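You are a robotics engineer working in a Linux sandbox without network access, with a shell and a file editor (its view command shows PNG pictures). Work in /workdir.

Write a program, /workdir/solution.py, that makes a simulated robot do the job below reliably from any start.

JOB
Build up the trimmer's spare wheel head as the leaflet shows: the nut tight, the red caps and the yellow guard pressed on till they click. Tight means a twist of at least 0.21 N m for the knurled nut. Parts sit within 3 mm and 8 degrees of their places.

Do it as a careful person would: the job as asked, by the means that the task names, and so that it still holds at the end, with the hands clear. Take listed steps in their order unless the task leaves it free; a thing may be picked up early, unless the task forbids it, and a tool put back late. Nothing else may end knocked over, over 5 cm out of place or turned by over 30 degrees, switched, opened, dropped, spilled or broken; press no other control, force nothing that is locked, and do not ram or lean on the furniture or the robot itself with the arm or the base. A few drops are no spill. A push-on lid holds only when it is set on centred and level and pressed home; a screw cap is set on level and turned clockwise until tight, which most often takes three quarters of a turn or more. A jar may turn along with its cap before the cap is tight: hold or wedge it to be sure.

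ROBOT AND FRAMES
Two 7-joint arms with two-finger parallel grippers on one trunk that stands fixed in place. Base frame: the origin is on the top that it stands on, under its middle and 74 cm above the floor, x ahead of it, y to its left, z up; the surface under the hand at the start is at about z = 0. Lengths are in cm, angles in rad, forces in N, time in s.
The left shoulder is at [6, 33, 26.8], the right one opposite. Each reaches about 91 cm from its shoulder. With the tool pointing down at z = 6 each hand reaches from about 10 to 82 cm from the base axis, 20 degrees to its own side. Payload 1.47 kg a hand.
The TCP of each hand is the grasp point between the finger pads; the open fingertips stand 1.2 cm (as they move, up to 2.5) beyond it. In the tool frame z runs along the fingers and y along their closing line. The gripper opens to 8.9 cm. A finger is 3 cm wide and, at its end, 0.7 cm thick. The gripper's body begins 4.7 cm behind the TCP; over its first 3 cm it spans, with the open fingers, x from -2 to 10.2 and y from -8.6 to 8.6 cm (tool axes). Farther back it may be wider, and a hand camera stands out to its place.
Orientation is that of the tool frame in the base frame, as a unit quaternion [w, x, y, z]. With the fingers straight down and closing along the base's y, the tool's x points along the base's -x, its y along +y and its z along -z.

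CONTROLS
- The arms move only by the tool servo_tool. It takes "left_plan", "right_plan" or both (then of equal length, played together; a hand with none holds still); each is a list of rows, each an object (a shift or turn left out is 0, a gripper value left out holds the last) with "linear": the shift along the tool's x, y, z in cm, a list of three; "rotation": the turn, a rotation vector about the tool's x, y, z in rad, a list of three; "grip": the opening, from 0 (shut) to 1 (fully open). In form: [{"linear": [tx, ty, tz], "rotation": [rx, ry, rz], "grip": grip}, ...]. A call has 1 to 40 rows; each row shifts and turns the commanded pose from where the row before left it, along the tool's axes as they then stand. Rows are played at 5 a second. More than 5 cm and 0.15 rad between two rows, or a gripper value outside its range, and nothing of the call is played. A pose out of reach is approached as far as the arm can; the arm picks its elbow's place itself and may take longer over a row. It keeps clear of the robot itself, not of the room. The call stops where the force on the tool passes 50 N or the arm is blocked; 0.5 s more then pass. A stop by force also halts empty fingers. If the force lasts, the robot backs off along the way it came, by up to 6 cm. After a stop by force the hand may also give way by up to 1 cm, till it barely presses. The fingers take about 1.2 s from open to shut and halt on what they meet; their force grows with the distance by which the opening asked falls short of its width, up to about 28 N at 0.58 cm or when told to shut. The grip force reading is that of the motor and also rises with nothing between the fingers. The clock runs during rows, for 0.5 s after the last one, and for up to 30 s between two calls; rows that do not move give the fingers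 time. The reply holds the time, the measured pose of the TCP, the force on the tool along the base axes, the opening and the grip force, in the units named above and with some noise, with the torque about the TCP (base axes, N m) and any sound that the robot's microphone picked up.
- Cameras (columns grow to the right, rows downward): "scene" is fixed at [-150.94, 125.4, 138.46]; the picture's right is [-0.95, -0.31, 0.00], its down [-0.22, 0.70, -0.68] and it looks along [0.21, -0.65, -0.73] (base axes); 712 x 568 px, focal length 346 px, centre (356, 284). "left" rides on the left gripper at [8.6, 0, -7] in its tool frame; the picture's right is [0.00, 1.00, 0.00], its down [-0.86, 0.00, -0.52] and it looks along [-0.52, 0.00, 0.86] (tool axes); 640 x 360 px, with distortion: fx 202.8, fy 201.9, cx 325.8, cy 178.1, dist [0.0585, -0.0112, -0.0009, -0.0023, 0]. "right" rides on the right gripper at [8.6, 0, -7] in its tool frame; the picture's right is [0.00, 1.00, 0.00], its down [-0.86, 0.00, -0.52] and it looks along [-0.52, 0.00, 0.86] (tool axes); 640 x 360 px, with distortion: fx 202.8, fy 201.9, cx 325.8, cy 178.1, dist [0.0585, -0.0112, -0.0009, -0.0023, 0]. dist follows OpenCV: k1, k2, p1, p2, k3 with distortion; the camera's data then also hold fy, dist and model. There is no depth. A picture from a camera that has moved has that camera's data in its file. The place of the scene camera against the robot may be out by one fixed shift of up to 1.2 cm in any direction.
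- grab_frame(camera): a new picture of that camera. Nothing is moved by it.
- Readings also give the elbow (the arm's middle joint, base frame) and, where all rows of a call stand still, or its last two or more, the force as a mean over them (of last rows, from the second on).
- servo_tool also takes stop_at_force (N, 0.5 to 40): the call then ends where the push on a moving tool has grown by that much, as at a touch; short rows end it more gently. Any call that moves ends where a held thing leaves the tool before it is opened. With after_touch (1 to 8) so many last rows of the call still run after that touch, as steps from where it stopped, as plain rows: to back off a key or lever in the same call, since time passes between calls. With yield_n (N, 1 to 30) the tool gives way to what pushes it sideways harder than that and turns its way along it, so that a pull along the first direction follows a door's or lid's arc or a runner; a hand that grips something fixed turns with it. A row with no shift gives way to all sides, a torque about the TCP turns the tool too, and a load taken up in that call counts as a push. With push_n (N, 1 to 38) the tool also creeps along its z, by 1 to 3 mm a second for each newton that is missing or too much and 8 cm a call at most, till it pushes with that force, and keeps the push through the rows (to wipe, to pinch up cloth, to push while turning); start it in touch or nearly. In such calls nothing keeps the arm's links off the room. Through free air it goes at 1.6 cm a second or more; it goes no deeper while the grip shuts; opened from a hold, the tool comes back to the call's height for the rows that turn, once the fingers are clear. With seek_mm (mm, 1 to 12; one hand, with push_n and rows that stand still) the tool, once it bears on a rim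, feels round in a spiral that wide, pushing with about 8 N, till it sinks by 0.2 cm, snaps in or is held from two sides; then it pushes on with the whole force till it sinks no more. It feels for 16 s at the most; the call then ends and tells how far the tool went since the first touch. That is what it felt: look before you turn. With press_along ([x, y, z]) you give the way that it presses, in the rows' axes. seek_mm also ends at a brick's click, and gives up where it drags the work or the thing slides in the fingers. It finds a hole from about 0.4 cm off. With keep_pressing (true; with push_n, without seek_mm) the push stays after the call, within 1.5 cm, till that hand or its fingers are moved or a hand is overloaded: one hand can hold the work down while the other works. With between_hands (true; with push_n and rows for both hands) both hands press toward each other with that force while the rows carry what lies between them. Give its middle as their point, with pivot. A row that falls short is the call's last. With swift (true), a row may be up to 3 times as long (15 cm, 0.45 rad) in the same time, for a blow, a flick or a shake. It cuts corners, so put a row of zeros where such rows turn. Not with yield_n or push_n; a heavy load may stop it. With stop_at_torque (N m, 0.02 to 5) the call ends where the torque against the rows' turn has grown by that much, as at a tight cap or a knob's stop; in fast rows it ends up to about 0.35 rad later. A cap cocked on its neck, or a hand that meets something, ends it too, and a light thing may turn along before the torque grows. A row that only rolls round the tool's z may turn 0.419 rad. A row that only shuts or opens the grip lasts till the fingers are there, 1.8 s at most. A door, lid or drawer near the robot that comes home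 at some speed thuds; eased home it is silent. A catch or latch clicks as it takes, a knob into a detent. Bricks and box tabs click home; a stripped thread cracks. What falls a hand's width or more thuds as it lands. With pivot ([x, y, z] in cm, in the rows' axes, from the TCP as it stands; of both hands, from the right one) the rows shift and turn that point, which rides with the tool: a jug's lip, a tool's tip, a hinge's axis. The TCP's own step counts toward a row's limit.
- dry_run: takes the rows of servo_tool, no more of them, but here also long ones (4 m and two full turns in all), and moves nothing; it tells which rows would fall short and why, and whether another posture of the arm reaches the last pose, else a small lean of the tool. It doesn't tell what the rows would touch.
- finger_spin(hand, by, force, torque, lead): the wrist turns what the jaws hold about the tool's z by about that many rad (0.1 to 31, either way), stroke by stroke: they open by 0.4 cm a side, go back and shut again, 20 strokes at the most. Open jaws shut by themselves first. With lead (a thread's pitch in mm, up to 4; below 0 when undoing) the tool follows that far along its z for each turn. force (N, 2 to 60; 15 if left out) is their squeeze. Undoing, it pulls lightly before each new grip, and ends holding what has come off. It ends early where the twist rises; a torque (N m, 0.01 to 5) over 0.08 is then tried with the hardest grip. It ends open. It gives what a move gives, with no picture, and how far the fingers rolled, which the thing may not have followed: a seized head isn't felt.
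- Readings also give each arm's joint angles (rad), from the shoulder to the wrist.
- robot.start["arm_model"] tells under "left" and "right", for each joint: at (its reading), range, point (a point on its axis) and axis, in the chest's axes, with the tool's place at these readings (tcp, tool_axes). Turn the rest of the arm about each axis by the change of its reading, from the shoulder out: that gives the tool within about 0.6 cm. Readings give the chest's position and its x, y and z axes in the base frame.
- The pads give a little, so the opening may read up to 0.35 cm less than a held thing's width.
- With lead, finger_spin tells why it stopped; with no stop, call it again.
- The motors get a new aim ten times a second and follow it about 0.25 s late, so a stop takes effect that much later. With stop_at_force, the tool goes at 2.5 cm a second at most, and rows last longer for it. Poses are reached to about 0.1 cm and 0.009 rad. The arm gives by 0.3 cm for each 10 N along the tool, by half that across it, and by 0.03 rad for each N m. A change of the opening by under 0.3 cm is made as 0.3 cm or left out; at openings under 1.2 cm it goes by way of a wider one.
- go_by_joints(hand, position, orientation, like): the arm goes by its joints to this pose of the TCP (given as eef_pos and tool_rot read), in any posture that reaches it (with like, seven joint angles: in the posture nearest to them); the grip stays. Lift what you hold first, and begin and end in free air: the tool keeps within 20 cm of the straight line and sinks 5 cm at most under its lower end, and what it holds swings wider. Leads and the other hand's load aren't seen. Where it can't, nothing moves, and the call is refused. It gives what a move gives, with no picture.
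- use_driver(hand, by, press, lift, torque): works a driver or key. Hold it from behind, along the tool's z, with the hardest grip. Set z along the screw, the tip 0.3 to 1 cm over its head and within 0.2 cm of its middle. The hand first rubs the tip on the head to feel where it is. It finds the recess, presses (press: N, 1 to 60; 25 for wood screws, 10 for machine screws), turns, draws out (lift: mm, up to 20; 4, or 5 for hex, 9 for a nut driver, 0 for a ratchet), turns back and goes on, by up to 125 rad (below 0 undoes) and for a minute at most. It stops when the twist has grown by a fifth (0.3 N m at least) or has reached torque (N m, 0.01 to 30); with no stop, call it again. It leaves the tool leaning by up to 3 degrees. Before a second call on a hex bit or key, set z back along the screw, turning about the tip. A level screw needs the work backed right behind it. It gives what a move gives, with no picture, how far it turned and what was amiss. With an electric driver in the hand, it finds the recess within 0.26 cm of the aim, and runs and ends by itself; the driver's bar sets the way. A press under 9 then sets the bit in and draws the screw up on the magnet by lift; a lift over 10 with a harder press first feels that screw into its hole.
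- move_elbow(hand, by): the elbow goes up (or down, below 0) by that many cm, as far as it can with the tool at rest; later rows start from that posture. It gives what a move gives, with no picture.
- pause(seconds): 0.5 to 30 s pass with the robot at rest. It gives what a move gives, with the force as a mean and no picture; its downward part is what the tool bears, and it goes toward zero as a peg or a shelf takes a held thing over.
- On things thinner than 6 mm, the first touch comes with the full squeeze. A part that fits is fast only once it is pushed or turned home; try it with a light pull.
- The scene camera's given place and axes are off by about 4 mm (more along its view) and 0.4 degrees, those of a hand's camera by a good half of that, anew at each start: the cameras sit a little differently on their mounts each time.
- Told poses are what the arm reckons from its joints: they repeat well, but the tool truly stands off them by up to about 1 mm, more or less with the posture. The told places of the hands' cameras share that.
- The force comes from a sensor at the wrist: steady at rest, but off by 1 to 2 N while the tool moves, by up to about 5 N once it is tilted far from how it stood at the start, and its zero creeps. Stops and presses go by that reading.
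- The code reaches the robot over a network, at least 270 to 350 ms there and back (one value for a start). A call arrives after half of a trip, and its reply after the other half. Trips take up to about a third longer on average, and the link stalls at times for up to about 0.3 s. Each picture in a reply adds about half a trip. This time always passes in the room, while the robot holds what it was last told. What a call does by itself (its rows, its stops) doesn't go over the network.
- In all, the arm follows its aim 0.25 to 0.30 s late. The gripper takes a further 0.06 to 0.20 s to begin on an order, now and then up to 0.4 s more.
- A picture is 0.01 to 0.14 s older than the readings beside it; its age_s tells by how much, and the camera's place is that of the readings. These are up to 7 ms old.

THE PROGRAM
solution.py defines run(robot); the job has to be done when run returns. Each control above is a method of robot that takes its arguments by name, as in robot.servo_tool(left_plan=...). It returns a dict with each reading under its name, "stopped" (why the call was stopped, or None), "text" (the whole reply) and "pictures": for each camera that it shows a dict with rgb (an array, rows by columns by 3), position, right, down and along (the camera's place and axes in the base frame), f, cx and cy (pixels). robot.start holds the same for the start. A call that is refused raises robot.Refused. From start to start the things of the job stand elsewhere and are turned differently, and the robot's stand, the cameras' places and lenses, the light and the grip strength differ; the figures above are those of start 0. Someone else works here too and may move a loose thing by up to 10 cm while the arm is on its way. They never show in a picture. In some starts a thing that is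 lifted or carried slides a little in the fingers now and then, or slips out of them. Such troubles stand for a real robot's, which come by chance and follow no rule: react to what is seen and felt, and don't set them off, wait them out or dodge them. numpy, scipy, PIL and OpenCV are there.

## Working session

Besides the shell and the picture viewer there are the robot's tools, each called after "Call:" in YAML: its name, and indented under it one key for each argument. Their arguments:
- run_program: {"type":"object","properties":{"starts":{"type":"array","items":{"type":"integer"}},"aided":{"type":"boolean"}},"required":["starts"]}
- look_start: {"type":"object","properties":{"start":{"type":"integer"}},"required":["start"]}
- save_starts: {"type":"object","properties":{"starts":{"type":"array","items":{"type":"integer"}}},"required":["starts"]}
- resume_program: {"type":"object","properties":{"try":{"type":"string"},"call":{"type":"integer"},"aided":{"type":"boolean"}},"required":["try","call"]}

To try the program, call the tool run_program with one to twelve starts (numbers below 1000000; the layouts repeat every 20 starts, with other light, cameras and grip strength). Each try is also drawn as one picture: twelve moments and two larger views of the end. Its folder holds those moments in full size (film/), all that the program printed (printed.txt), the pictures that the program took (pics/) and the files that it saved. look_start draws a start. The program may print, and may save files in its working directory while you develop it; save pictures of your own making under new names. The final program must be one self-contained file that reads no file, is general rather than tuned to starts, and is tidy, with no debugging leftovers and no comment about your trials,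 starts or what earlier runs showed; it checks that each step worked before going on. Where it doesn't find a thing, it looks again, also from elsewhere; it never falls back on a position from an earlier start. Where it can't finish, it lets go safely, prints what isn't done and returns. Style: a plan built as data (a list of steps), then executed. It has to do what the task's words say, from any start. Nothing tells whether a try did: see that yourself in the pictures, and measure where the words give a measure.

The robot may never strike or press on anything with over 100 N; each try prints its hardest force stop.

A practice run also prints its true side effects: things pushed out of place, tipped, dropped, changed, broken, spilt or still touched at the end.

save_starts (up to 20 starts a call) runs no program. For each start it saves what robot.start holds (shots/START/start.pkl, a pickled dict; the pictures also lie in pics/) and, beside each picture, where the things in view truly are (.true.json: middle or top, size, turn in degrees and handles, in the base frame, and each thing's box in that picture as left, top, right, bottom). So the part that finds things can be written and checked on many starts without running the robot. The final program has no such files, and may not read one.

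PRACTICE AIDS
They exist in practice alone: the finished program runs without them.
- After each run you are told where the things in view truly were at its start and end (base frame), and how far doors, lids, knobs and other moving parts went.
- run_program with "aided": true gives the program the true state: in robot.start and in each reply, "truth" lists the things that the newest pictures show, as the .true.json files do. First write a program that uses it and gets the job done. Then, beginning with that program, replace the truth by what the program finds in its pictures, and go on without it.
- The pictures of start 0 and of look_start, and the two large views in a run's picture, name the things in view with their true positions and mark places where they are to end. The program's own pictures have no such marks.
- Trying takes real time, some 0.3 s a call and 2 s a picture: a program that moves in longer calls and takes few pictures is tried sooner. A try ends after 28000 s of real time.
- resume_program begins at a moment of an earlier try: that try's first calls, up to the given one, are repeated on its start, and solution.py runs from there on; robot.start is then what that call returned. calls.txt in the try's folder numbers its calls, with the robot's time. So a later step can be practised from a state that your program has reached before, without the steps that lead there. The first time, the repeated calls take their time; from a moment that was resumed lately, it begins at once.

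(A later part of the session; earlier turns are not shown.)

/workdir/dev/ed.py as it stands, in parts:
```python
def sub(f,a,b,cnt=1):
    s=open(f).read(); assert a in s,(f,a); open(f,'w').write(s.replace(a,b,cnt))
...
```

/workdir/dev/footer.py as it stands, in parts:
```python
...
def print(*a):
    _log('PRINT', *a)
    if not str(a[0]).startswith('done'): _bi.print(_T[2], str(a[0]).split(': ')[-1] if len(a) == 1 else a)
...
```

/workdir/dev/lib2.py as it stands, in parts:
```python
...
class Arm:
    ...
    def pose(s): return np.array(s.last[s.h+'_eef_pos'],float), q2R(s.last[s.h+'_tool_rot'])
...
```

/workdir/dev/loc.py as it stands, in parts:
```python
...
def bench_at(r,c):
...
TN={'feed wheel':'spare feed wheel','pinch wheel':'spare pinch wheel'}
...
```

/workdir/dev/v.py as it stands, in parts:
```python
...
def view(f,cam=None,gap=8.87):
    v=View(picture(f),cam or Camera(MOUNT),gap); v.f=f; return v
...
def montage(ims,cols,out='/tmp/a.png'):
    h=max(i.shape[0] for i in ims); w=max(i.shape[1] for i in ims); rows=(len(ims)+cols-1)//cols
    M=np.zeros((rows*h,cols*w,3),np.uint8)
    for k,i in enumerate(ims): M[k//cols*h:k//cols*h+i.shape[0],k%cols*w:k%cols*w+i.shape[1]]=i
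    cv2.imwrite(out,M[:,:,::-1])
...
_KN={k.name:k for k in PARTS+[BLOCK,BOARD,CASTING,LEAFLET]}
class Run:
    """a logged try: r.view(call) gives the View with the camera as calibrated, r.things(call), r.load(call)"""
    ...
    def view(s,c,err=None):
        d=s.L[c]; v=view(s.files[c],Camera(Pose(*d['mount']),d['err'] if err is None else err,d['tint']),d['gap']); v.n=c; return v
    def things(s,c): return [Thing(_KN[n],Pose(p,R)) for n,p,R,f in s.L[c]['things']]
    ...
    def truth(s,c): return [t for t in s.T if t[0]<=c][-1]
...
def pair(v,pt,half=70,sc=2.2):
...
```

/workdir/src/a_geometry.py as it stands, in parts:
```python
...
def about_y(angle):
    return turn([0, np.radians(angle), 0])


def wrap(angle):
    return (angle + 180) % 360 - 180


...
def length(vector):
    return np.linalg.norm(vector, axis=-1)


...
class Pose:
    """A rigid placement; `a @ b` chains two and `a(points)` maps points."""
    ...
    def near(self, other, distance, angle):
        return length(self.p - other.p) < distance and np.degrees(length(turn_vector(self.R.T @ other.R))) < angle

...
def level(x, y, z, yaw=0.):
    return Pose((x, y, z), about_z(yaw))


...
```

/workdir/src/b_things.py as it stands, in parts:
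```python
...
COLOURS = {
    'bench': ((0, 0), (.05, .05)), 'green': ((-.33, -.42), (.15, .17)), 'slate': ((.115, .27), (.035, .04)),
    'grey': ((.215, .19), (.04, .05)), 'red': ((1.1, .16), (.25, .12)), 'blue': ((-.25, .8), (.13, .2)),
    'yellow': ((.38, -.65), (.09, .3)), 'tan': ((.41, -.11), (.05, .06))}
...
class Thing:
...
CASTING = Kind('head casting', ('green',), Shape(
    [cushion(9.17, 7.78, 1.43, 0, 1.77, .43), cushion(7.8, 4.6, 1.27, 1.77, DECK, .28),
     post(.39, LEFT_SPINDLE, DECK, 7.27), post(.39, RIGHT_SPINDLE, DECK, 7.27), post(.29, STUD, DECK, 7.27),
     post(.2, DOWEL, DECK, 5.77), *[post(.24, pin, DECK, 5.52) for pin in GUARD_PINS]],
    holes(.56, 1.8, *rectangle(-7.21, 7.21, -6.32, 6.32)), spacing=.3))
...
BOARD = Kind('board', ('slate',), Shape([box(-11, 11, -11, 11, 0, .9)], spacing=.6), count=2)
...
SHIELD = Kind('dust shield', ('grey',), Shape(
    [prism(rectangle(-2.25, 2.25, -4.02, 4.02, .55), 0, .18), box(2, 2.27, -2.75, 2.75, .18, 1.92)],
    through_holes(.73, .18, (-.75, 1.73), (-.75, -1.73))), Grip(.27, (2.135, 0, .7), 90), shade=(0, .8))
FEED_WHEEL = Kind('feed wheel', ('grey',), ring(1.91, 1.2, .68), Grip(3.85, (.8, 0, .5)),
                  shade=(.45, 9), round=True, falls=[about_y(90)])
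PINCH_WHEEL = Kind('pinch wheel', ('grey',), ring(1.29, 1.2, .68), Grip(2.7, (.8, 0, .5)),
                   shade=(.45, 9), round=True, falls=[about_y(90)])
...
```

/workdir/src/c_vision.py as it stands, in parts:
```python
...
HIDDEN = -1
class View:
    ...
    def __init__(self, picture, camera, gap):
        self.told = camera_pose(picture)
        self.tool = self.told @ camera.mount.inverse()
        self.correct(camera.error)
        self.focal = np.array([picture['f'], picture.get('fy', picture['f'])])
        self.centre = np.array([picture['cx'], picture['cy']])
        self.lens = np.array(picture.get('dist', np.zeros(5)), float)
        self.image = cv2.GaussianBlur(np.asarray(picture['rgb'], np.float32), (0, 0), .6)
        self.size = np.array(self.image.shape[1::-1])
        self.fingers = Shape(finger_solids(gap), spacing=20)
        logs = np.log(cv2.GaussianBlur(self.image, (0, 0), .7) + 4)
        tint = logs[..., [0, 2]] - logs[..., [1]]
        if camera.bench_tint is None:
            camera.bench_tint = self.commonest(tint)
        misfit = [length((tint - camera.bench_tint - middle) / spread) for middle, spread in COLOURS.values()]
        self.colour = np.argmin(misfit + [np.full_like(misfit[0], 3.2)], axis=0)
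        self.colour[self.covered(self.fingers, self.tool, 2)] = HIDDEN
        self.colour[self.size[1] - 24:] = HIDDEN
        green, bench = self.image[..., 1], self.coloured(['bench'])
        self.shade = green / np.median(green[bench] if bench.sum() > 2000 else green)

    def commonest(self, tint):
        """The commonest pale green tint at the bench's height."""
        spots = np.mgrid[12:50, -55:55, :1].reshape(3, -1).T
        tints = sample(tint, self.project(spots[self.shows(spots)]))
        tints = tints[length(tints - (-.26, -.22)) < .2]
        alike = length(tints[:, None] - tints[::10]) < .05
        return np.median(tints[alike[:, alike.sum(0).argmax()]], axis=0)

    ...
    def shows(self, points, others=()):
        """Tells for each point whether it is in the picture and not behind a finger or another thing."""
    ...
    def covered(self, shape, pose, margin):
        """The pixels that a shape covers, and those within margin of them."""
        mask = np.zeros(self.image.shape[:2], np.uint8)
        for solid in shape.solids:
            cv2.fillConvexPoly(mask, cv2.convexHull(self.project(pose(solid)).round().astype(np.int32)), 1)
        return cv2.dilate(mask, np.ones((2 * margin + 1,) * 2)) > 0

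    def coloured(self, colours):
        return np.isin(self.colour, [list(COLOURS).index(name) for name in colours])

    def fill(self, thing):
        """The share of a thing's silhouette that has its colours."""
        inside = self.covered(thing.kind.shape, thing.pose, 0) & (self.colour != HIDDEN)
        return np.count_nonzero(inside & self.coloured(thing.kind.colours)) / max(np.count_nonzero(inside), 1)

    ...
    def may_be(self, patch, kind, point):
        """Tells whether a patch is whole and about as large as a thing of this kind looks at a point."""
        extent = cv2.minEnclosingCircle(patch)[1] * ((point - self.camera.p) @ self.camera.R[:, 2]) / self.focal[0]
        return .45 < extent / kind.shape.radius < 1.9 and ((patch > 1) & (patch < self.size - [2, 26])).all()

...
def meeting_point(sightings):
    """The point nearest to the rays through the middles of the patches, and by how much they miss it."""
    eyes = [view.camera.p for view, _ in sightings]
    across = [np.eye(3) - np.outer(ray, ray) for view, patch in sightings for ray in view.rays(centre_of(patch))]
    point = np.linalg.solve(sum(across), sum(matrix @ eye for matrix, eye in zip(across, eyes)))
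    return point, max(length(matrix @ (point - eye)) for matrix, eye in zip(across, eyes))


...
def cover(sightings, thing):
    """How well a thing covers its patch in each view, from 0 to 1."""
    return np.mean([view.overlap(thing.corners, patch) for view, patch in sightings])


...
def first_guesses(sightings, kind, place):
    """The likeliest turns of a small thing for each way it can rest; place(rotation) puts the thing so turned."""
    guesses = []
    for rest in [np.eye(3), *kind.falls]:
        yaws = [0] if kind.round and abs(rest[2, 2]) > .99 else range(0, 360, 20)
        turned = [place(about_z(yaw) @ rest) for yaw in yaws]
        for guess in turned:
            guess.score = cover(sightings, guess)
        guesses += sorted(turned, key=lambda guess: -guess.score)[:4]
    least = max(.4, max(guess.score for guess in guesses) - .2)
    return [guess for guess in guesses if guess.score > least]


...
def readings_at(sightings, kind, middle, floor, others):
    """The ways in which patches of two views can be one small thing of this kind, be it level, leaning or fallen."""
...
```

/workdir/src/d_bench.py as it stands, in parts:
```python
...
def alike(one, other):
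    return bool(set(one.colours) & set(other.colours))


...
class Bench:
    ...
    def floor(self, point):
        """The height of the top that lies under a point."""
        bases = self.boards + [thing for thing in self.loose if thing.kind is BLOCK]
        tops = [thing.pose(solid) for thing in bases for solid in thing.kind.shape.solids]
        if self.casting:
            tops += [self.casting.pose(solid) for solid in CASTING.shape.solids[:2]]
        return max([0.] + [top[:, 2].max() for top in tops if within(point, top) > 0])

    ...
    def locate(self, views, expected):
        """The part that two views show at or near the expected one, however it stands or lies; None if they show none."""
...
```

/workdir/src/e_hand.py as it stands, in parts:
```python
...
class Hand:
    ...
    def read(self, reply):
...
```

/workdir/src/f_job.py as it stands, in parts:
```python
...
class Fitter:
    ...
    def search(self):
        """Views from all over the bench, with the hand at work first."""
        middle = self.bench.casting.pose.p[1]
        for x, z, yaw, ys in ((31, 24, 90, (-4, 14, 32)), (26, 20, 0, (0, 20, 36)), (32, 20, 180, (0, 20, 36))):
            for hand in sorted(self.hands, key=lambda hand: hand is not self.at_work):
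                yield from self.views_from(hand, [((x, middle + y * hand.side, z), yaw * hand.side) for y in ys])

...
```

```bash
cd /workdir && cat dev/v.py dev/loc.py dev/ed.py dev/footer.py dev/fake.py dev/holds.py dev/moved.py
```

```text
import json,glob,sys,os
import numpy as np, cv2
np.set_printoptions(precision=3,suppress=True,linewidth=200)
for _f in sorted(glob.glob('/workdir/src/[a-d]_*.py')): exec(compile(open(_f).read(),_f,'exec'))
def pics(run,start): return [f for f in sorted(glob.glob(f'/workdir/runs/{run:03d}_start{start}/pics/*.png')) if '/000_' not in f]
def picture(f):
    d=json.load(open(f[:-4]+'.json')); d['rgb']=cv2.imread(f)[:,:,::-1].copy(); return d
_t=np.radians(31.1)
MOUNT=Pose((8.6,0,-7),[[0,-np.cos(_t),-np.sin(_t)],[1,0,0],[0,-np.sin(_t),np.cos(_t)]])
def view(f,cam=None,gap=8.87):
    v=View(picture(f),cam or Camera(MOUNT),gap); v.f=f; return v
def truthpose(t): return level(t['centre'][0],t['centre'][1],t['foot_top_z'][0],t['yaw']+90)
def overlay(v,items,sc=4,pad=14,gamma=.7,size=None,others=()):
    os_=[Outline(v,s,p,others) for s,p in items]; px=np.vstack([o.pixels for o in os_]+[v.project(p(s.middle))[None] for s,p in items])
    lo=np.floor(px.min(0)-pad).astype(int); hi=np.ceil(px.max(0)+pad).astype(int)
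    if size: sc=size/max(hi-lo)
    M=np.array([[-sc,0,sc*hi[0]],[0,-sc,sc*hi[1]]],float)
    im=cv2.warpAffine((255*(picture(v.f)['rgb']/255)**gamma).astype(np.uint8),M,tuple(((hi-lo)*sc).astype(int)),flags=cv2.INTER_CUBIC)
    for o in os_:
        for q in o.pixels:
            cv2.circle(im,tuple(np.round((hi-q)*sc*8).astype(int)),6,(255,0,255),-1,cv2.LINE_AA,3)
    return im
def montage(ims,cols,out='/tmp/a.png'):
    h=max(i.shape[0] for i in ims); w=max(i.shape[1] for i in ims); rows=(len(ims)+cols-1)//cols
    M=np.zeros((rows*h,cols*w,3),np.uint8)
    for k,i in enumerate(ims): M[k//cols*h:k//cols*h+i.shape[0],k%cols*w:k%cols*w+i.shape[1]]=i
    cv2.imwrite(out,M[:,:,::-1])
def label(im,t):
    cv2.putText(im,t,(3,12),0,.42,(255,255,0),1,cv2.LINE_AA); return im
import pickle,re
_KN={k.name:k for k in PARTS+[BLOCK,BOARD,CASTING,LEAFLET]}
class Run:
    """a logged try: r.view(call) gives the View with the camera as calibrated, r.things(call), r.load(call)"""
    def __init__(s,run,start):
        s.dir=f'/workdir/runs/{run:03d}_start{start}'; s.T,s.L=pickle.load(open(s.dir+'/dev.pkl','rb')); s.calls=sorted(s.L)
        s.files=dict(zip(s.calls,pics(run,start))); s.log=open(s.dir+'/log.txt').read().split('\n')
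    def view(s,c,err=None):
        d=s.L[c]; v=view(s.files[c],Camera(Pose(*d['mount']),d['err'] if err is None else err,d['tint']),d['gap']); v.n=c; return v
    def things(s,c): return [Thing(_KN[n],Pose(p,R)) for n,p,R,f in s.L[c]['things']]
    def fitted(s,c): return [Thing(_KN[n],Pose(p,R)) for n,p,R,f in s.L[c]['things'] if f]
    def load(s,c): l=s.L[c]['load']; return l and Thing(_KN[l[0]],Pose(l[1],l[2]))
    def truth(s,c): return [t for t in s.T if t[0]<=c][-1]
    def at(s,word): return [int(l[1:4]) for l in s.log if word in l]
def seg(v):
    pal=np.array([(120,170,120),(0,120,0),(80,90,140),(200,200,200),(255,0,0),(0,0,255),(255,230,0),(200,140,90),(255,0,255),(0,0,0)],np.uint8)
    return pal[v.colour]
def pair(v,pt,half=70,sc=2.2):
    c=v.project(np.array(pt,float)[None])[0].astype(int); im=(255*(picture(v.f)['rgb']/255)**.7).astype(np.uint8)
    out=[]
    for a in (im,seg(v)):
        a=cv2.copyMakeBorder(a,300,300,300,300,cv2.BORDER_CONSTANT); x,y=np.clip(c,-200,[840,560])+300
        out.append(cv2.resize(a[y-half:y+half,x-half:x+half][::-1,::-1],None,fx=sc,fy=sc,interpolation=cv2.INTER_CUBIC))
    label(out[0],str(getattr(v,'n','')))
    return out
# locate() on the logged inspections of a run:  loc.py run start
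exec(open('/workdir/dev/v.py').read())
import time
def bench_at(r,c):
    B=Bench(); ths=r.things(c); fit_=r.fitted(c)
    for t,(n,p,R,f) in zip(ths,r.L[c]['things']):
        if t.kind is CASTING: B.casting=t
        elif t.kind is LEAFLET: B.leaflet=t
        elif t.kind is BOARD: B.boards.append(t)
        elif f: B.mounted.append(Thing(t.kind,B.casting.pose.inverse()@t.pose))
        else: t.score=.5; B.loose.append(t)
    return B
TN={'feed wheel':'spare feed wheel','pinch wheel':'spare pinch wheel'}
if __name__=='__main__':
  r=Run(int(sys.argv[1]),int(sys.argv[2]))
  for i,l in enumerate(r.log):
    m=re.search(r'> inspect \[(\w+) <([a-z ]+) \[([-\d. ]+)\]',l)
    if m:
        c0=int(l[1:4]); cs=[c for c in r.calls if c>c0][:2]; B=bench_at(r,cs[0]); vs=[r.view(c) for c in cs]
        exp=Thing(_KN[m[2]],Pose([float(x) for x in m[3].split()])); t0=time.time()
        f=B.locate(vs,exp); tr=min([t for t in r.truth(cs[1])[6] if t[0]==TN.get(m[2],m[2])],key=lambda t:length(np.array(t[1])-exp.middle))
        print(cs,m[2],f and f'{(f.corners.min(0)+f.corners.max(0))/2-tr[1]} y{f.pose.yaw:.0f} t{f.pose.tilt:.1f} s{f.score:.2f}',tr[1:],f'{time.time()-t0:.1f}s')
def sub(f,a,b,cnt=1):
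    s=open(f).read(); assert a in s,(f,a); open(f,'w').write(s.replace(a,b,cnt))
def between(f,a,b,new):
    s=open(f).read(); i=s.index(a); j=s.index(b,i) if b else len(s); open(f,'w').write(s[:i]+new+s[j:])
G,B,V,D,H,J=['/workdir/src/'+n+'.py' for n in 'a_geometry b_things c_vision d_bench e_hand f_job'.split()]


# ================================================================ DEV LOGGING
import json as _json, time as _time, traceback as _tb, builtins as _bi, pickle as _pk
np.set_printoptions(precision=3, suppress=True, linewidth=250)
_LOG = open('log.txt', 'w'); _T = [0., None, 0, [], {}]
def _log(*a): _bi.print(f'[{_T[2]:3d} {_T[0]:6.1f}]', *a, file=_LOG, flush=True)
def print(*a):
    _log('PRINT', *a)
    if not str(a[0]).startswith('done'): _bi.print(_T[2], str(a[0]).split(': ')[-1] if len(a) == 1 else a)
def _s(x):
    if isinstance(x, Pose):
        if x.R[2, 2] < -.2 and getattr(x, 'tool', True):
            yaw, lean = attitude(x); return f'T({x.p.round(2)} y{yaw:.1f} l{np.degrees(lean[:2]).round(1)})'
        return f'P({x.p.round(3)} y{x.yaw:.1f} t{x.tilt:.1f})'
    if isinstance(x, Thing): return f'<{x.kind.name} {x.pose.p.round(3)} y{x.pose.yaw:.1f} t{x.pose.tilt:.1f} s{x.score:.2f}>'
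    if isinstance(x, Grasp): return f'G({_s(x.pose)} gap{x.gap:.1f} sd{x.set_down} c{x.cost:.1f})'
    if isinstance(x, (Hand, Kind)): return x.name
    if isinstance(x, Step): return x.what[:25]
    if isinstance(x, View): return f'v{x.n}'
    if isinstance(x, (list, tuple)): return '[' + ' '.join(_s(i) for i in x[:12]) + ']'
    if isinstance(x, (float, np.floating)): return f'{x:.3f}'
    if isinstance(x, Shape) or callable(x): return '_'
    return str(x)
class _Proxy:
    def __init__(s, r): s.r = r; s.start = r.start; s.Refused = r.Refused
    def __getattr__(s, name):
        def call(**k):
            _T[2] += 1
            r = getattr(s.r, name)(**k)
            _T[0] = r.get('time', _T[0]); h = 'left' if 'left_plan' in k or 'left' in k.values() else 'right'
            if r.get('truth'):
                _T[3].append((_T[2], _T[0], h, r.get(h + '_eef_pos'), r.get(h + '_tool_rot'), r.get(h + '_finger_gap'), [(t['name'], t['centre'], t['yaw'], t['tilt']) for t in r['truth']]))
            extra = [l[:260] for l in r['text'].split('\n') if not l.startswith(('time', 'left_', 'right_', 'chest', 'left joint', 'right joint', 'head'))]
            if name == 'dry_run':
                if 'every row' not in r['text']: _log('   dry', extra)
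            elif name != 'grab_frame':
                if name == 'finger_spin' or 'push_n' in k: extra.append(('M', r[h + '_moment']))
                w, x, y, z = r[h + '_tool_rot']; P = Pose(r[h + '_eef_pos'], Rotation.from_quat([x, y, z, w]).as_matrix())
                _log('  ', h[0], name[:5], len(k.get(h + '_plan', '')), {a: b for a, b in k.items() if 'plan' not in a} or '', _s(P), 'F', r[h + '_contact_force'], 'gap', r[h + '_finger_gap'], 'j7', r[h + '_joint angles'][6], extra or '')
            return r
        return call
def _wrap(owner, name, after=None):
    f = owner[name] if isinstance(owner, dict) else getattr(owner, name)
    def g(*a, **k):
        b = a if isinstance(owner, dict) else a[1:]
        _log('>', name, _s(b)); t = _time.process_time(); r = f(*a, **k)
        _log('<', name, _s(r), f'cpu{_time.process_time() - t:.1f}', after(*a) if after else ''); return r
    if isinstance(owner, dict): owner[name] = g
    else: setattr(owner, name, g)
_look = Hand.look
def _l(self):
    v = _look(self); v.n = _T[2]; _T[4][v.n] = dict(h=self.name, gap=self.gap, err=self.camera.error, mount=(self.camera.mount.p, self.camera.mount.R), tint=self.camera.bench_tint,
        load=self.load and (self.load.kind.name, self.load.pose.p, self.load.pose.R), things=[(t.kind.name, t.pose.p, t.pose.R, i >= len(_F[0].bench.things) - len(_F[0].bench.mounted)) for i, t in enumerate(_F[0].bench.things)]); _log('   look'); return v
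Hand.look = _l
_F = []
_init = Fitter.__init__
def _i(self, r): _init(self, r); _F.append(self)
Fitter.__init__ = _i
for _n in 'inspect make_room close_on set_down check_hold set_on press_home screw_tight check_seat empty_hand do'.split():
    if hasattr(Fitter, _n): _wrap(Fitter, _n)
for _p in PLAN: _p.finish = getattr(Fitter, _p.finish.__name__)
_wrap(Fitter, 'calibrate', lambda s, h: (h.camera.error, _s(s.bench.casting)))
_note = Bench.note
def _n2(self, view):
    t = _time.process_time(); r = _note(self, view); _log('   note', f'cpu{_time.process_time() - t:.1f}', ' '.join(f'{t.kind.name.split()[-1 if "wheel" not in t.kind.name else 0]}{t.middle[:2].round(1)}t{t.pose.tilt:.0f}s{t.score:.2f}' for t in self.boards + self.loose)); return r
Bench.note = _n2
_refit = refit
def refit(views, thing, *a, **k):
    r = _refit(views, thing, *a, **k)
    import sys
    c = sys._getframe(1).f_code.co_name
    if c in ('close_on', 'check_hold', 'check_seat'):
        ax = k.get('axes', np.eye(3))
        _log('     refit', c, _s(r[0]), 'd', ax.T @ (r[0].pose.p - thing.pose.p), np.degrees(ax.T @ turn_vector(r[0].pose.R @ thing.pose.R.T)).round(1), f'sup{r[1]:.2f}', 'fill', [round(float(v.fill(r[0])), 2) for v in views])
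    return r
_run = run
def run(robot):
    try: _run(_Proxy(robot))
    except Exception: _log(_tb.format_exc()); _bi.print(_tb.format_exc()[-600:])
    _pk.dump((_T[3], _T[4]), open('dev.pkl', 'wb')); _bi.print('end at call', _T[2], 'time', _T[0], 'cpu', round(_time.process_time()))
# planner test without physics or pictures:  fake.py first step [seed]
import sys,json,glob,time,numpy as np
for _f in sorted(glob.glob('/workdir/src/[a-z]_*.py')): exec(compile(open(_f).read(),_f,'exec'))
np.set_printoptions(precision=1,suppress=True,linewidth=200)
KN={k.name:k for k in PARTS}; KN['spare feed wheel']=FEED_WHEEL; KN['spare pinch wheel']=PINCH_WHEEL
class Fake:
    class Refused(Exception): pass
    def __init__(s):
        s.P={'left':tool_pose((31,24,26),0),'right':tool_pose((29,-48,24),-90)}; s.g={'left':8.87,'right':8.87}; s.t=0; s.width=0; s.floorstop=None; s.n=0
        s.start=s.rep(); s.start['pictures']={h:dict(position=[0,0,0],right=[1,0,0],down=[0,1,0],along=[0,0,1]) for h in s.P}
    def rep(s,st=None):
        r={'text':'snap rose to the torque every row is in reach','stopped':st}
        for h,P in s.P.items():
            x,y,z,w=Rotation.from_matrix(P.R).as_quat(); wind=(attitude(P)[0]-heading(P.p[:2]-SHOULDERS[h]))%360
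            r.update({h+'_eef_pos':P.p,h+'_tool_rot':[w,x,y,z],h+'_finger_gap':s.g[h],h+'_joint angles':[0]*6+[np.radians(wind-180)*(1 if h=='left' else -1)],h+'_contact_force':[0,0,0]})
        return r
    def servo_tool(s,**k):
        h='left' if 'left_plan' in k else 'right'; s.n+=1
        for r in k[h+'_plan']:
            assert length(np.array(r.get('linear',[0,0,0])))<=5 and length(np.array(r.get('rotation',[0,0,0])))<=.15
            s.P[h]=s.P[h]@Pose(r.get('linear',[0,0,0]),turn(r.get('rotation',[0,0,0]))); s.t+=.2
            if 'grip' in r: s.g[h]=max(r['grip']*8.87,s.width)
        s.t+=.9; return s.rep('touch' if 'stop_at_force' in k and s.g[h]==0 else None)
    def dry_run(s,**k): return s.rep()
    def finger_spin(s,**k): return s.rep()
def world(L,rng=None):
    T=json.load(open(f'/workdir/runs/{8+L//10:03d}_start{L}/truth.json')); B=Bench()
    for t in T:
        c=t['centre']; P=level(c[0],c[1],t['foot_top_z'][0],t['yaw']+90); n=t['name']
        if n=='head casting': B.casting=Thing(CASTING,P)
        elif 'leaflet' in n: B.leaflet=Thing(LEAFLET,P@Pose((-9.3,0,0)))
        elif n in('wheel board','guard board'):
            B.boards.append(Thing(BOARD,P))
            if n[0]=='g': B.loose.append(Thing(BLOCK,P@Pose((5.8,-4.5,.9))))
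        elif n in KN:
            if t['tilt']:
                import pickle; P=Pose(*pickle.load(open('/workdir/dev/odd.pkl','rb'))[L]); P=P.raised((0 if t['tilt']>90 else .9)-Thing(KN[n],P).corners[:,2].min())
            B.loose.append(Thing(KN[n],P))
    return B
class V:
    pass
def setup(L,rng=None):
    R=Fake(); F=Fitter(R); F.bench=world(L); F.at_work=F.hands[0]; F.ev=[]
    F.bench.note=lambda v:None
    for h in F.hands:
        def look(h=h):
            v=V(); v.camera=h.pose@Pose((8.6,0,-7)); return v
        h.look=look; h.camera.mount=Pose((8.6,0,-7))
    F.bench.locate=lambda views,e:min([t for t in F.bench.loose if t.kind is e.kind],key=lambda t:length(t.middle-e.middle))
    globals()['refit']=lambda views,thing,*a,**k:(Thing(thing.kind,thing.pose),1.)
    V.fill=lambda s,t:1.
    co=F.close_on
    def close_on(hand,thing,grasp,views):
        R.width=grasp.width; y,l=attitude(grasp.pose); r=co(hand,thing,grasp,views)
        F.ev.append(f"{hand.name[0]}:{thing.kind.name.split()[-1 if 'wheel' not in thing.kind.name else 0]}"+(f"/p{-np.degrees(l[1]):.0f}" if abs(l[1])>.01 else '')+(f"/s{(grasp.gap-R.width)/2:.2f}" if grasp.gap-R.width<1.5 else '')+(f'/w{grasp.width:.1f}' if thing.pose.tilt>30 else '')); return r
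    F.close_on=close_on
    rel=Hand.release
    for h in F.hands:
        def release(slack,h=h):
            R.width=0; t=rel(h,slack)
            if t.pose.p[2]<3: F.ev.append(f"down{t.pose.p[:2]}t{t.pose.tilt:.0f}w{h.wind(h.pose):.0f}")
            return t
        h.release=release
    return R,F
if __name__=='__main__':
  for L in range(int(sys.argv[1]),20,int(sys.argv[2])):
    R,F=setup(L); t0=time.time()
    if len(sys.argv)>3:
        pp=F.placings
        def p2(h,s):
            rs=pp(h,s); r=rs[0]; F.ev.append(f"[y{attitude(r[0]@h.load.pose.inverse())[0]:.0f} d{r[1]:.1f} s{r[2]}]"); return rs
        F.placings=p2
    try:
        for st in PLAN: F.do(st)
        F.leave()
    except Trouble as e: F.ev.append('TROUBLE '+str(e))
    print(L,f'sim{R.t:.0f} n{R.n} cpu{time.time()-t0:.0f}',' '.join(F.ev),flush=True)
# holds.py run : check_hold results against what the seek found
import re,sys,glob
for f in sorted(glob.glob(f'/workdir/runs/{int(sys.argv[1]):03d}_start*/log.txt')):
    out=[]
    for l in open(f):
        m=re.search(r'refit check_hold <([a-z ]+) \[.*> d \[(.*?)\] \[(.*?)\] sup([\d.]+)',l)
        if m and m[1]!='head casting':
            d=[float(x) for x in m[2].split()]; a=[float(x) for x in m[3].split()]; n=m[1].split()[0 if 'wheel' in m[1] else -1]
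            out.append(f'\n  {l[1:4]} {n:6s} d{d[0]:+.2f},{d[1]:+.2f},{d[2]:+.2f} a{a[1]:+.1f} s{m[4]}')
        elif m and float(m[4])<.45: out.append(f' CAST{m[4]}')
        m=re.search(r'since the first touch: \[(.*?)\]',l)
        if m: out.append(f' seek[{m[1]}]'+('' if 'it sank' in l else ' '+l.split('hand): ')[-1][:60]))
        m=re.search(r"\{'push_n': (\d+)\}.*snap",l)
        if m: out.append(f' snap{m[1]}')
        m=re.search(r'refit check_seat .*> d \[(.*?)\] .*sup([\d.]+) fill \[(.*)\]',l)
        if m: out.append(f' seat dz{float(m[1].split()[2]):+.2f} s{m[2]} f{m[3]}')
        if 'PRINT' in l and 'done' not in l: out.append(' !'+l.split(': ')[-1].strip()[:40])
    print(f.split('/')[-2],''.join(out)[:2500])
# moved.py run : jumps in the truth of things that are not in a hand
import sys,glob,pickle,numpy as np
for d in sorted(glob.glob(f'/workdir/runs/{int(sys.argv[1]):03d}_start*')):
    T,L=pickle.load(open(d+'/dev.pkl','rb')); last={}; out=[]
    for c,t,h,p,q,g,tr in T:
        for n,ce,y,ti in tr:
            ce=np.array(ce); olds=last.setdefault(n,[])
            k=[i for i,o in enumerate(olds) if np.linalg.norm(o-ce)<.25]
            if not k and ce[2]<3.3 and olds and not (p is not None and np.linalg.norm(np.array(p)[:2]-ce[:2])<2.6 and p[2]<7):
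                out.append(f'{c}:{n}{ce}t{ti} (nearest old {min(np.linalg.norm(o-ce) for o in olds):.1f})')
            if not k: olds.append(ce)
    print(d[-7:],'; '.join(out))
```

View /workdir/start0/pics/000_scene.png

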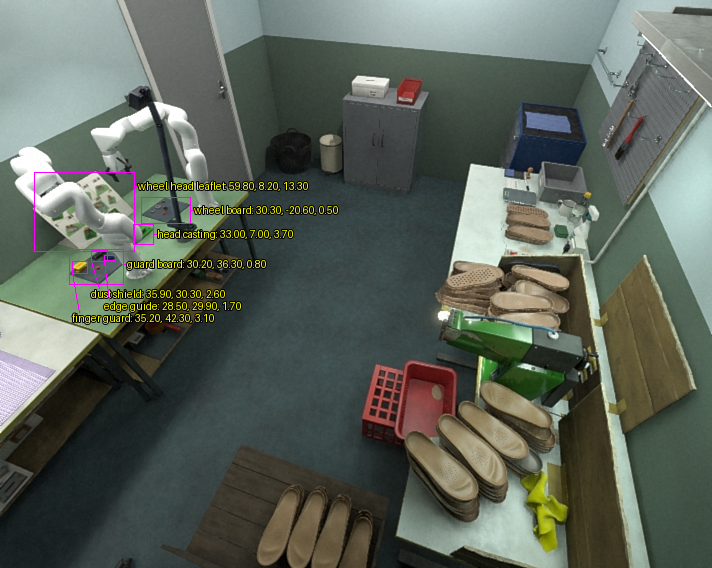

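```bash
cd /workdir && cp -r src src_v2 && cat > /tmp/e1.py <<'EOF'
exec(open('/workdir/dev/ed.py').read())
sub(B,"""'slate': ((.115, .27), (.035, .04)),
    'grey': ((.215, .19), (.04, .05)),""","""'slate': ((.125, .29), (.035, .04)),
    'grey': ((.21, .21), (.045, .055)),""")
sub(V,"""        self.shade = green / np.median(green[bench] if bench.sum() > 2000 else green)
""","""        self.shade = green / np.median(green[bench] if bench.sum() > 2000 else green)
        blueness = (tint - camera.bench_tint) @ (-1, 1) + .035 * np.log(self.shade + .01)      # shadows are bluish
        neutral = self.coloured(['slate', 'grey'])
        self.colour[neutral] = np.where(blueness[neutral] > .085, *map(list(COLOURS).index, ['slate', 'grey']))
""")
sub(V,"length(tints - (-.26, -.22)) < .2]","length(tints - (-.3, -.2)) < .22]")
sub(B,"shade=(.45, 9), round=True, falls=[about_y(90)])\nPINCH","shade=(.25, 9), round=True, falls=[about_y(90)])\nPINCH")
sub(B,"shade=(.45, 9)","shade=(.25, 9)")
EOF
python /tmp/e1.py
cat > dev/segstat.py <<'EOF'
# segstat.py run : shield fill, wheel shade and false grey on the boards, from the logged views
exec(open('/workdir/dev/v.py').read())
for d in sorted(glob.glob(f'/workdir/runs/{int(sys.argv[1]):03d}_start*')):
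    st=int(d.split('start')[-1]); r=Run(int(sys.argv[1]),st); fills=[];ws=[];fg=[];ss=[]
    for c in r.calls[:40]:
        if r.L[c]['tint'] is None or r.L[c]['load']: continue
        v=r.view(c); tr=r.truth(c)[6]; ths=[]
        for n,ce,y,ti in tr:
            if n=='dust shield' and ce[2]<4:
                t=Thing(SHIELD,level(ce[0],ce[1],ce[2]-.96,y+90))
                if v.shows(t.corners).all():
                    fills.append(v.fill(t)); m=v.covered(t.kind.shape,t.pose,0)&v.coloured(['grey']); ss.append(np.median(v.shade[m]) if m.any() else 0)
            if 'spare' in n and ce[2]<4:
                k=FEED_WHEEL if 'feed' in n else PINCH_WHEEL; t=Thing(k,level(ce[0],ce[1],ce[2]-.6))
                if v.shows(t.corners).all():
                    m=v.covered(k.shape,t.pose,0)&v.coloured(['grey']); ws.append((v.fill(t),np.median(v.shade[m]) if m.any() else 0))
        ths=r.things(c); m=np.zeros(v.colour.shape,bool)
        for t in ths:
            if t.kind is BOARD: m|=v.covered(t.kind.shape,t.pose,0)
        m=cv2.erode(m.astype(np.uint8),np.ones((11,11)))>0
        for t in ths:
            if t.kind is not BOARD: m&=~v.covered(t.kind.shape,t.pose,5)
        m&=v.colour!=HIDDEN
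        if m.sum()>3000: fg.append(v.coloured(['grey'])[m].mean())
    ws=np.array(ws).reshape(-1,2)
    print(st,'shield',np.round(fills,2),'shade',np.round([min(ss,default=0),max(ss,default=0)],2),'wheel fill min',ws[:,0].min(initial=9).round(2),'shade',ws[:,1].min(initial=9).round(2),'false grey',np.round([np.mean(fg),np.max(fg)],3))
EOF
python dev/segstat.py 14
```

```text
40 shield [0.7  0.79 0.77 0.78 0.91 0.9  0.83 0.88] shade [0.25 0.49] wheel fill min 0.64 shade 0.32 false grey [0.007 0.028]
41 shield [0.58 0.64 0.57 0.72 0.61 0.55 0.55 0.78 0.8  0.48 0.7  0.77 0.72 0.77 0.78 0.54] shade [0.16 1.05] wheel fill min 0.72 shade 0.39 false grey [0.021 0.13 ]
42 shield [0.62 0.72 0.83 0.94 0.73 0.88 0.94 0.87] shade [0.15 0.56] wheel fill min 0.76 shade 0.38 false grey [0.006 0.018]
43 shield [0.75 0.69 0.69 0.67 0.91 0.9  0.84 0.86 0.9 ] shade [0.28 0.54] wheel fill min 0.82 shade 0.43 false grey [0.015 0.068]
46 shield [0.73 0.75 0.79 0.75 0.85 0.89 0.8  0.8  0.85] shade [0.28 0.45] wheel fill min 0.8 shade 0.25 false grey [0.007 0.041]
47 shield [0.81 0.77 0.83 0.83 0.86 0.9  0.84 0.87 0.9 ] shade [0.25 0.43] wheel fill min 0.89 shade 0.39 false grey [0.005 0.026]
54 shield [0.79 0.69 0.71 0.79 0.9  0.2  0.71 0.87 0.83 0.86 0.81 0.73 0.78 0.89] shade [0.18 0.84] wheel fill min 0.75 shade 0.41 false grey [0.024 0.152]
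56 shield [0.75 0.77 0.78 0.77 0.86 0.84 0.85 0.65 0.78 0.87] shade [0.28 0.7 ] wheel fill min 0.86 shade 0.33 false grey [0.008 0.054]
```

```bash
cd /workdir && cat > /tmp/s.py <<'EOF'
exec(open('/workdir/dev/v.py').read())
ims=[]
for st in (41,54):
    r=Run(14,st); n=0
    for c in r.calls[:45]:
        if r.L[c]['tint'] is None or r.L[c]['load']: continue
        v=r.view(c)
        for nme,ce,y,ti in r.truth(c)[6]:
            if nme=='dust shield' and ce[2]<4:
                t=Thing(SHIELD,level(ce[0],ce[1],ce[2]-.96,y+90))
                if v.shows(t.corners).all():
                    n+=1
                    if n in (1,2,5,6,7,10): ims+=pair(v,ce,70,1.3)
montage(ims,6)
EOF
python /tmp/s.py; python dev/loc.py 14 41; python dev/loc.py 14 54
```

```text
[47, 50] flanged bush [-0.054 -0.09   0.014] y-13 t0.1 s0.74 ([24.6, 30.7, 1.9], 156.0, 0) 0.7s
[68, 71] flanged bush [-0.048 -0.115 -0.007] y-0 t0.1 s0.75 ([32.1, 40.1, 1.0], 176.0, 0) 0.9s
[96, 99] flanged bush [0.062 0.053 0.001] y-0 t0.2 s0.67 ([35.3, -38.2, 1.9], -92.0, 0) 1.8s
[126, 129] dust shield [-0.092 -0.139  0.044] y4 t0.4 s0.73 ([25.8, 18.7, 1.9], -86.0, 0) 0.6s
[168, 171] dust shield [-0.107 -0.12   0.012] y4 t0.7 s0.74 ([25.8, 18.7, 1.9], -86.0, 0) 0.6s
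[250, 253] dust shield [-0.065 -0.164  0.08 ] y4 t0.3 s0.73 ([25.8, 18.7, 1.9], -86.0, 0) 1.1s
[334, 337] dust shield [-0.087 -0.12  -0.023] y4 t0.7 s0.74 ([25.8, 18.7, 1.9], -86.0, 0) 0.5s
[416, 419] dust shield [-0.098 -0.136 -0.022] y4 t0.6 s0.75 ([25.8, 18.7, 1.9], -86.0, 0) 0.5s
[499, 502] dust shield [-0.057 -0.173  0.104] y4 t0.4 s0.73 ([25.8, 18.7, 1.9], -86.0, 0) 0.9s
[581, 584] dust shield [-0.1   -0.116 -0.034] y4 t0.9 s0.74 ([25.8, 18.7, 1.9], -86.0, 0) 0.5s
[47, 52] flanged bush [-0.008 -0.033 -0.027] y12 t0.2 s0.70 ([21.3, 27.9, 1.9], 76.0, 0) 0.9s
[68, 71] flanged bush [ 0.007 -0.113 -0.002] y1 t0.1 s0.73 ([31.9, 38.0, 1.0], 103.0, 0) 0.8s
[98, 101] flanged bush [ 0.109  0.027 -0.02 ] y-7 t0.2 s0.78 ([38.6, -36.7, 1.9], -85.0, 0) 0.8s
[139, 142] dust shield [ 0.021 -0.171 -0.42 ] y95 t10.9 s0.64 ([34.5, 21.3, 2.4], 5.0, 13) 0.6s
[153, 156] dust shield [ 0.021 -0.159 -0.504] y95 t11.4 s0.65 ([34.5, 21.3, 2.4], 5.0, 13) 0.6s
[232, 235] dust shield [-0.058 -0.163 -0.485] y95 t12.9 s0.64 ([34.5, 21.3, 2.4], 5.0, 13) 0.5s
[240, 243] dust shield [-0.044 -0.099 -0.078] y-86 t0.5 s0.44 ([34.5, 21.3, 2.4], 5.0, 13) 0.5s
[248, 251] dust shield [-0.028 -0.161 -0.451] y95 t11.6 s0.64 ([34.5, 21.3, 2.4], 5.0, 13) 0.5s
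[325, 328] dust shield [-0.029 -0.161 -0.559] y95 t13.4 s0.63 ([34.5, 21.3, 2.4], 5.0, 13) 0.5s
[341, 344] dust shield [ 0.046 -0.1   -0.322] y96 t10.3 s0.63 ([34.5, 21.3, 2.4], 6.0, 13) 0.5s
[355, 358] dust shield [ 0.035 -0.112 -0.412] y96 t10.3 s0.66 ([34.5, 21.3, 2.4], 6.0, 13) 0.4s
[364, 367] dust shield [-0.07  -0.022 -0.139] y-86 t0.2 s0.43 ([34.5, 21.3, 2.4], 6.0, 13) 0.5sTraceback (most recent call last):
  File "/workdir/dev/loc.py", line 21, in <module>
    f=B.locate(vs,exp); tr=min([t for t in r.truth(cs[1])[6] if t[0]==TN.get(m[2],m[2])],key=lambda t:length(np.array(t[1])-exp.middle))
                           ~~~^^^^^^^^^^^^^^^^^^^^^^^^^^^^^^^^^^^^^^^^^^^^^^^^^^^^^^^^^^^^^^^^^^^^^^^^^^^^^^^^^^^^^^^^^^^^^^^^^^^^^^^^^^
ValueError: min() iterable argument is empty
```

View /tmp/a.png

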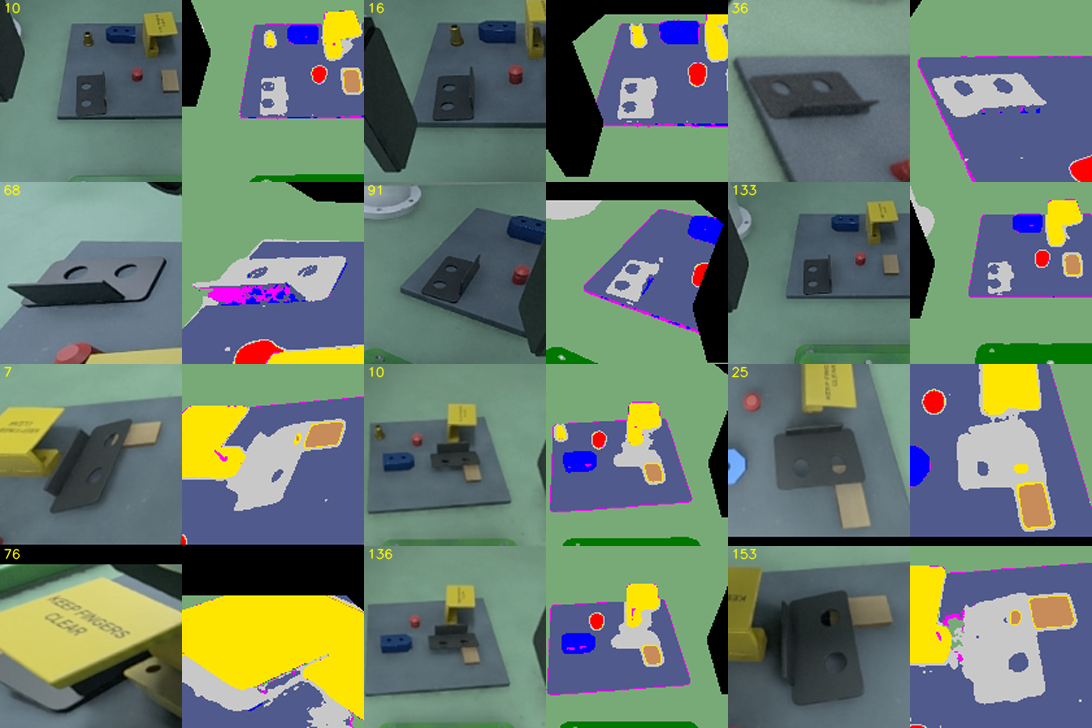

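```bash
cd /workdir && cat > /tmp/s.py <<'EOF'
exec(open('/workdir/dev/loc.py').read().split("if __name__")[0])
ims=[]
r=Run(14,54)
for cs in ((139,142),(240,243),(364,367)):
    B=bench_at(r,cs[0]); vs=[r.view(c) for c in cs]
    for v in vs: ims+=pair(v,(34.5,21.3,2.4),70,1.9)
    others=[t for t in B.things if t.kind is CASTING or t.kind.grip and not alike(t.kind,SHIELD)]
    for patches in product(*[B.patches(v,SHIELD) for v in vs]):
        s=list(zip(vs,patches)); m,miss=meeting_point(s)
        if length(m-(34.5,21.3,2.4))<3 and miss<1:
            print(cs,m,miss,[v.may_be(p,SHIELD,m) for v,p in s])
            for t in readings_at(s,SHIELD,m,min(B.floor(m),m[2]),others): print('   ',t.middle,f'y{t.pose.yaw:.0f} t{t.pose.tilt:.0f} s{t.score:.2f} cov{cover(s,t):.2f}')
montage(ims,4)
EOF
python /tmp/s.py
```

```text
(139, 142) [34.527 21.664  0.696] 0.060410938721381306 [np.True_, np.True_]
    [34.472 21.409  1.72 ] y95 t0 s0.52 cov0.91
    [34.507 21.163  2.376] y95 t11 s0.64 cov0.95
    [34.471 21.409  1.72 ] y95 t0 s0.52 cov0.91
    [34.507 21.16   2.385] y95 t11 s0.64 cov0.95
    [34.471 21.409  1.719] y95 t0 s0.52 cov0.91
    [34.506 21.161  2.381] y95 t11 s0.64 cov0.95
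    [34.544 21.062  2.77 ] y-85 t0 s0.47 cov0.84
    [34.66  20.989  2.72 ] y-83 t20 s0.44 cov0.87
(240, 243) [34.574 20.672  0.358] 0.029925095460343294 [np.True_, np.True_]
    [34.481 21.171  2.184] y-86 t0 s0.43 cov0.87
    [34.484 21.123  2.111] y-84 t8 s0.43 cov0.87
    [34.45  21.194  2.317] y-86 t0 s0.44 cov0.87
    [34.465 21.139  2.153] y-85 t6 s0.44 cov0.87
    [34.451 21.195  2.325] y-86 t0 s0.44 cov0.87
    [34.467 21.14   2.154] y-85 t7 s0.44 cov0.87
    [34.448 21.194  2.322] y-86 t0 s0.44 cov0.87
    [34.456 21.148  2.18 ] y-85 t5 s0.44 cov0.87
(364, 367) [34.546 20.853  0.624] 0.2356306700892843 [np.True_, np.True_]
    [34.588 21.265  2.171] y-86 t0 s0.42 cov0.86
    [34.585 20.986  2.008] y-89 t11 s0.38 cov0.85
    [34.525 21.181  1.59 ] y-86 t0 s0.40 cov0.82
    [34.572 20.98   1.954] y-89 t10 s0.38 cov0.85
    [34.427 21.27   2.262] y-86 t0 s0.43 cov0.85
    [34.593 20.996  2.038] y-90 t11 s0.38 cov0.85
    [34.511 21.075  1.58 ] y-89 t0 s0.37 cov0.83
    [34.422 21.263  2.21 ] y-86 t3 s0.43 cov0.86
```

View /tmp/a.png

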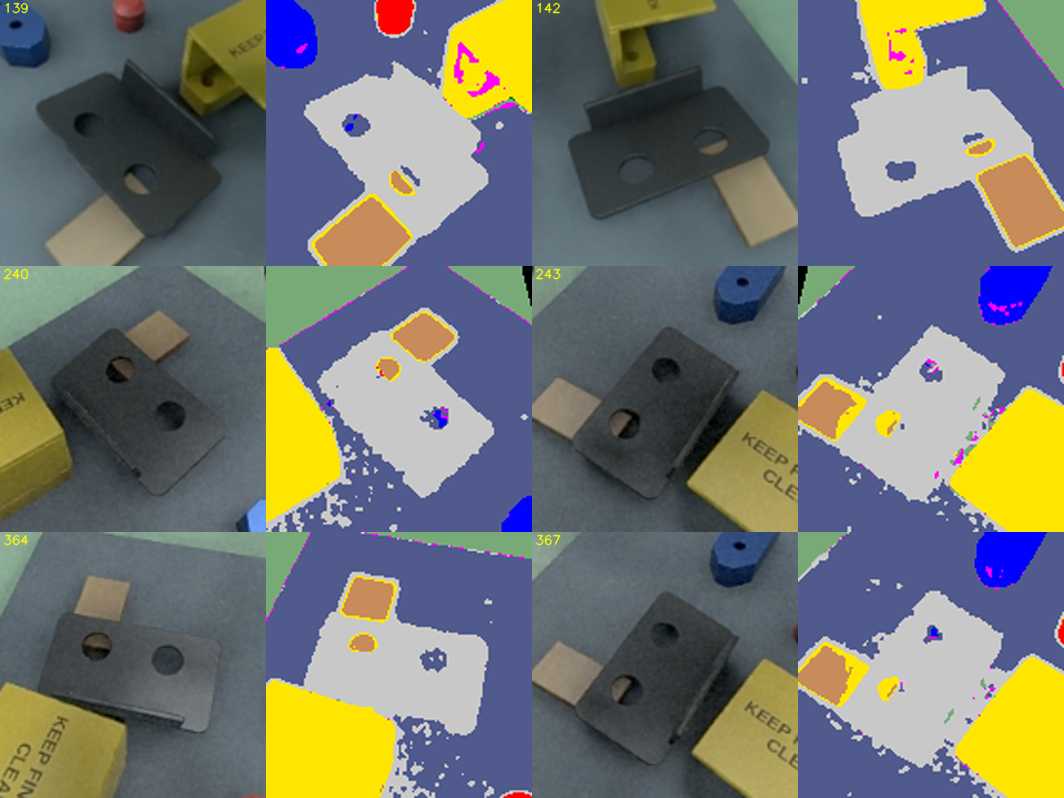

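```bash
cd /workdir && cat > /tmp/e1.py <<'EOF'
exec(open('/workdir/dev/ed.py').read())
sub(V,"""        guesses += sorted(turned, key=lambda guess: -guess.score)[:4]
""","""        kept = []
        for guess in sorted(turned, key=lambda guess: -guess.score):
            if len(kept) < 5 and not any(guess.pose.near(other.pose, 9, 30) for other in kept):
                kept.append(guess)
        guesses += kept
""")
EOF
python /tmp/e1.py
cat > dev/locs.py <<'EOF'
# locs.py run [run..] : locate() on all logged inspections; prints the bad ones and the error spread
exec(open('/workdir/dev/loc.py').read().split("if __name__")[0])
from multiprocessing import Pool
cv2.setNumThreads(1)
def one(d):
    run,st=int(d.split('/')[-1][:3]),int(d.split('start')[-1]); r=Run(run,st); out=[]
    if not r.T: return out
    for i,l in enumerate(r.log):
        m=re.search(r'> inspect \[(\w+) <([a-z ]+) \[([-\d. ]+)\]',l)
        if not m: continue
        c0=int(l[1:4]); cs=[c for c in r.calls if c>c0][:2]
        if len(cs)<2 or r.L[cs[0]]['h']!=r.L[cs[1]]['h']: continue
        B=bench_at(r,cs[0]); vs=[r.view(c) for c in cs]
        exp=Thing(_KN[m[2]],Pose([float(x) for x in m[3].split()])); t0=time.time()
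        trs=[t for c in cs for t in r.truth(c)[6] if t[0]==TN.get(m[2],m[2]) and length(np.array(t[1])-exp.middle)<6]
        if any(length(v.camera.p-exp.middle)>25 for v in vs): continue
        f=B.locate(vs,exp); dt=time.time()-t0
        if not trs: out.append((run,st,cs,m[2],'FALSE' if f else None,0,0,0,f and f.score,dt)); continue
        tr=min(trs,key=lambda t:length(np.array(t[1])-exp.middle))
        if not f: out.append((run,st,cs,m[2],'MISSED',0,0,0,0,dt)); continue
        d=f.middle-tr[1]; dy=0 if f.kind.round or tr[3]>30 else wrap(f.pose.yaw-tr[2]-90); dtl=f.pose.tilt-tr[3]
        out.append((run,st,cs,m[2],'BAD' if length(d)>.3 or abs(dy)>3 or abs(dtl)>5 else 'ok',d,dy,dtl,f.score,dt))
    return out
ds=[d for a in sys.argv[1:] for d in sorted(glob.glob(f'/workdir/runs/{int(a):03d}_start*'))]
res=sum(Pool(2).map(one,ds,1),[])
for x in res:
    if x[4] not in('ok',None): print(x[:5],np.round(x[5],2),np.round(x[6:],2))
for k in sorted({x[3] for x in res}):
    o=[x for x in res if x[3]==k and x[4]=='ok']
    if o: print(k,len(o),'d max',np.abs([x[5] for x in o]).max(0).round(2),'yaw',np.abs([x[6] for x in o]).max().round(1),'tilt',np.abs([x[7] for x in o]).max().round(1),'score',np.round(np.percentile([x[8] for x in o],[0,50]),2),'t',np.round(np.mean([x[9] for x in o]),1))
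EOF
time python dev/locs.py 13 14
```

```text
(13, 0, [143, 145], 'flanged bush', 'FALSE') 0 [0.   0.   0.63 1.93]
(13, 3, [35, 37], 'flanged bush', 'FALSE') 0 [0.   0.   0.74 0.79]
(13, 3, [193, 195], 'dust shield', 'BAD') [-0.26  0.05 -0.  ] [-0.14 -5.92  0.6   0.78]
(13, 3, [248, 250], 'dust shield', 'BAD') [-0.25 -0.12  0.07] [-0.4  -7.5   0.64  0.69]
(14, 42, [101, 104], 'dust shield', 'BAD') [ 0.1  -0.08 -0.14] [-3.84 -4.29  0.48  0.64]
dust shield 28 d max [0.18 0.19 0.16] yaw 0.6 tilt 4.8 score [0.6  0.68] t 0.8
edge guide 7 d max [0.14 0.14 0.05] yaw 0.3 tilt 0.6 score [0.81 0.83] t 0.4
feed wheel 17 d max [0.16 0.16 0.07] yaw 0 tilt 0.8 score [0.59 0.68] t 0.8
finger guard 5 d max [0.12 0.1  0.07] yaw 0.5 tilt 1.3 score [0.75 0.77] t 2.9
flanged bush 36 d max [0.15 0.19 0.08] yaw 0 tilt 0.9 score [0.57 0.75] t 1.2
knurled nut 5 d max [0.08 0.07 0.06] yaw 0 tilt 0.3 score [0.68 0.75] t 0.6
pinch wheel 6 d max [0.15 0.09 0.07] yaw 0 tilt 0.3 score [0.63 0.71] t 0.3
spindle cap 27 d max [0.18 0.14 0.07] yaw 0 tilt 0.3 score [0.55 0.7 ] t 0.5
real	1m5.043s
user	2m6.883s
sys	0m0.951s
```

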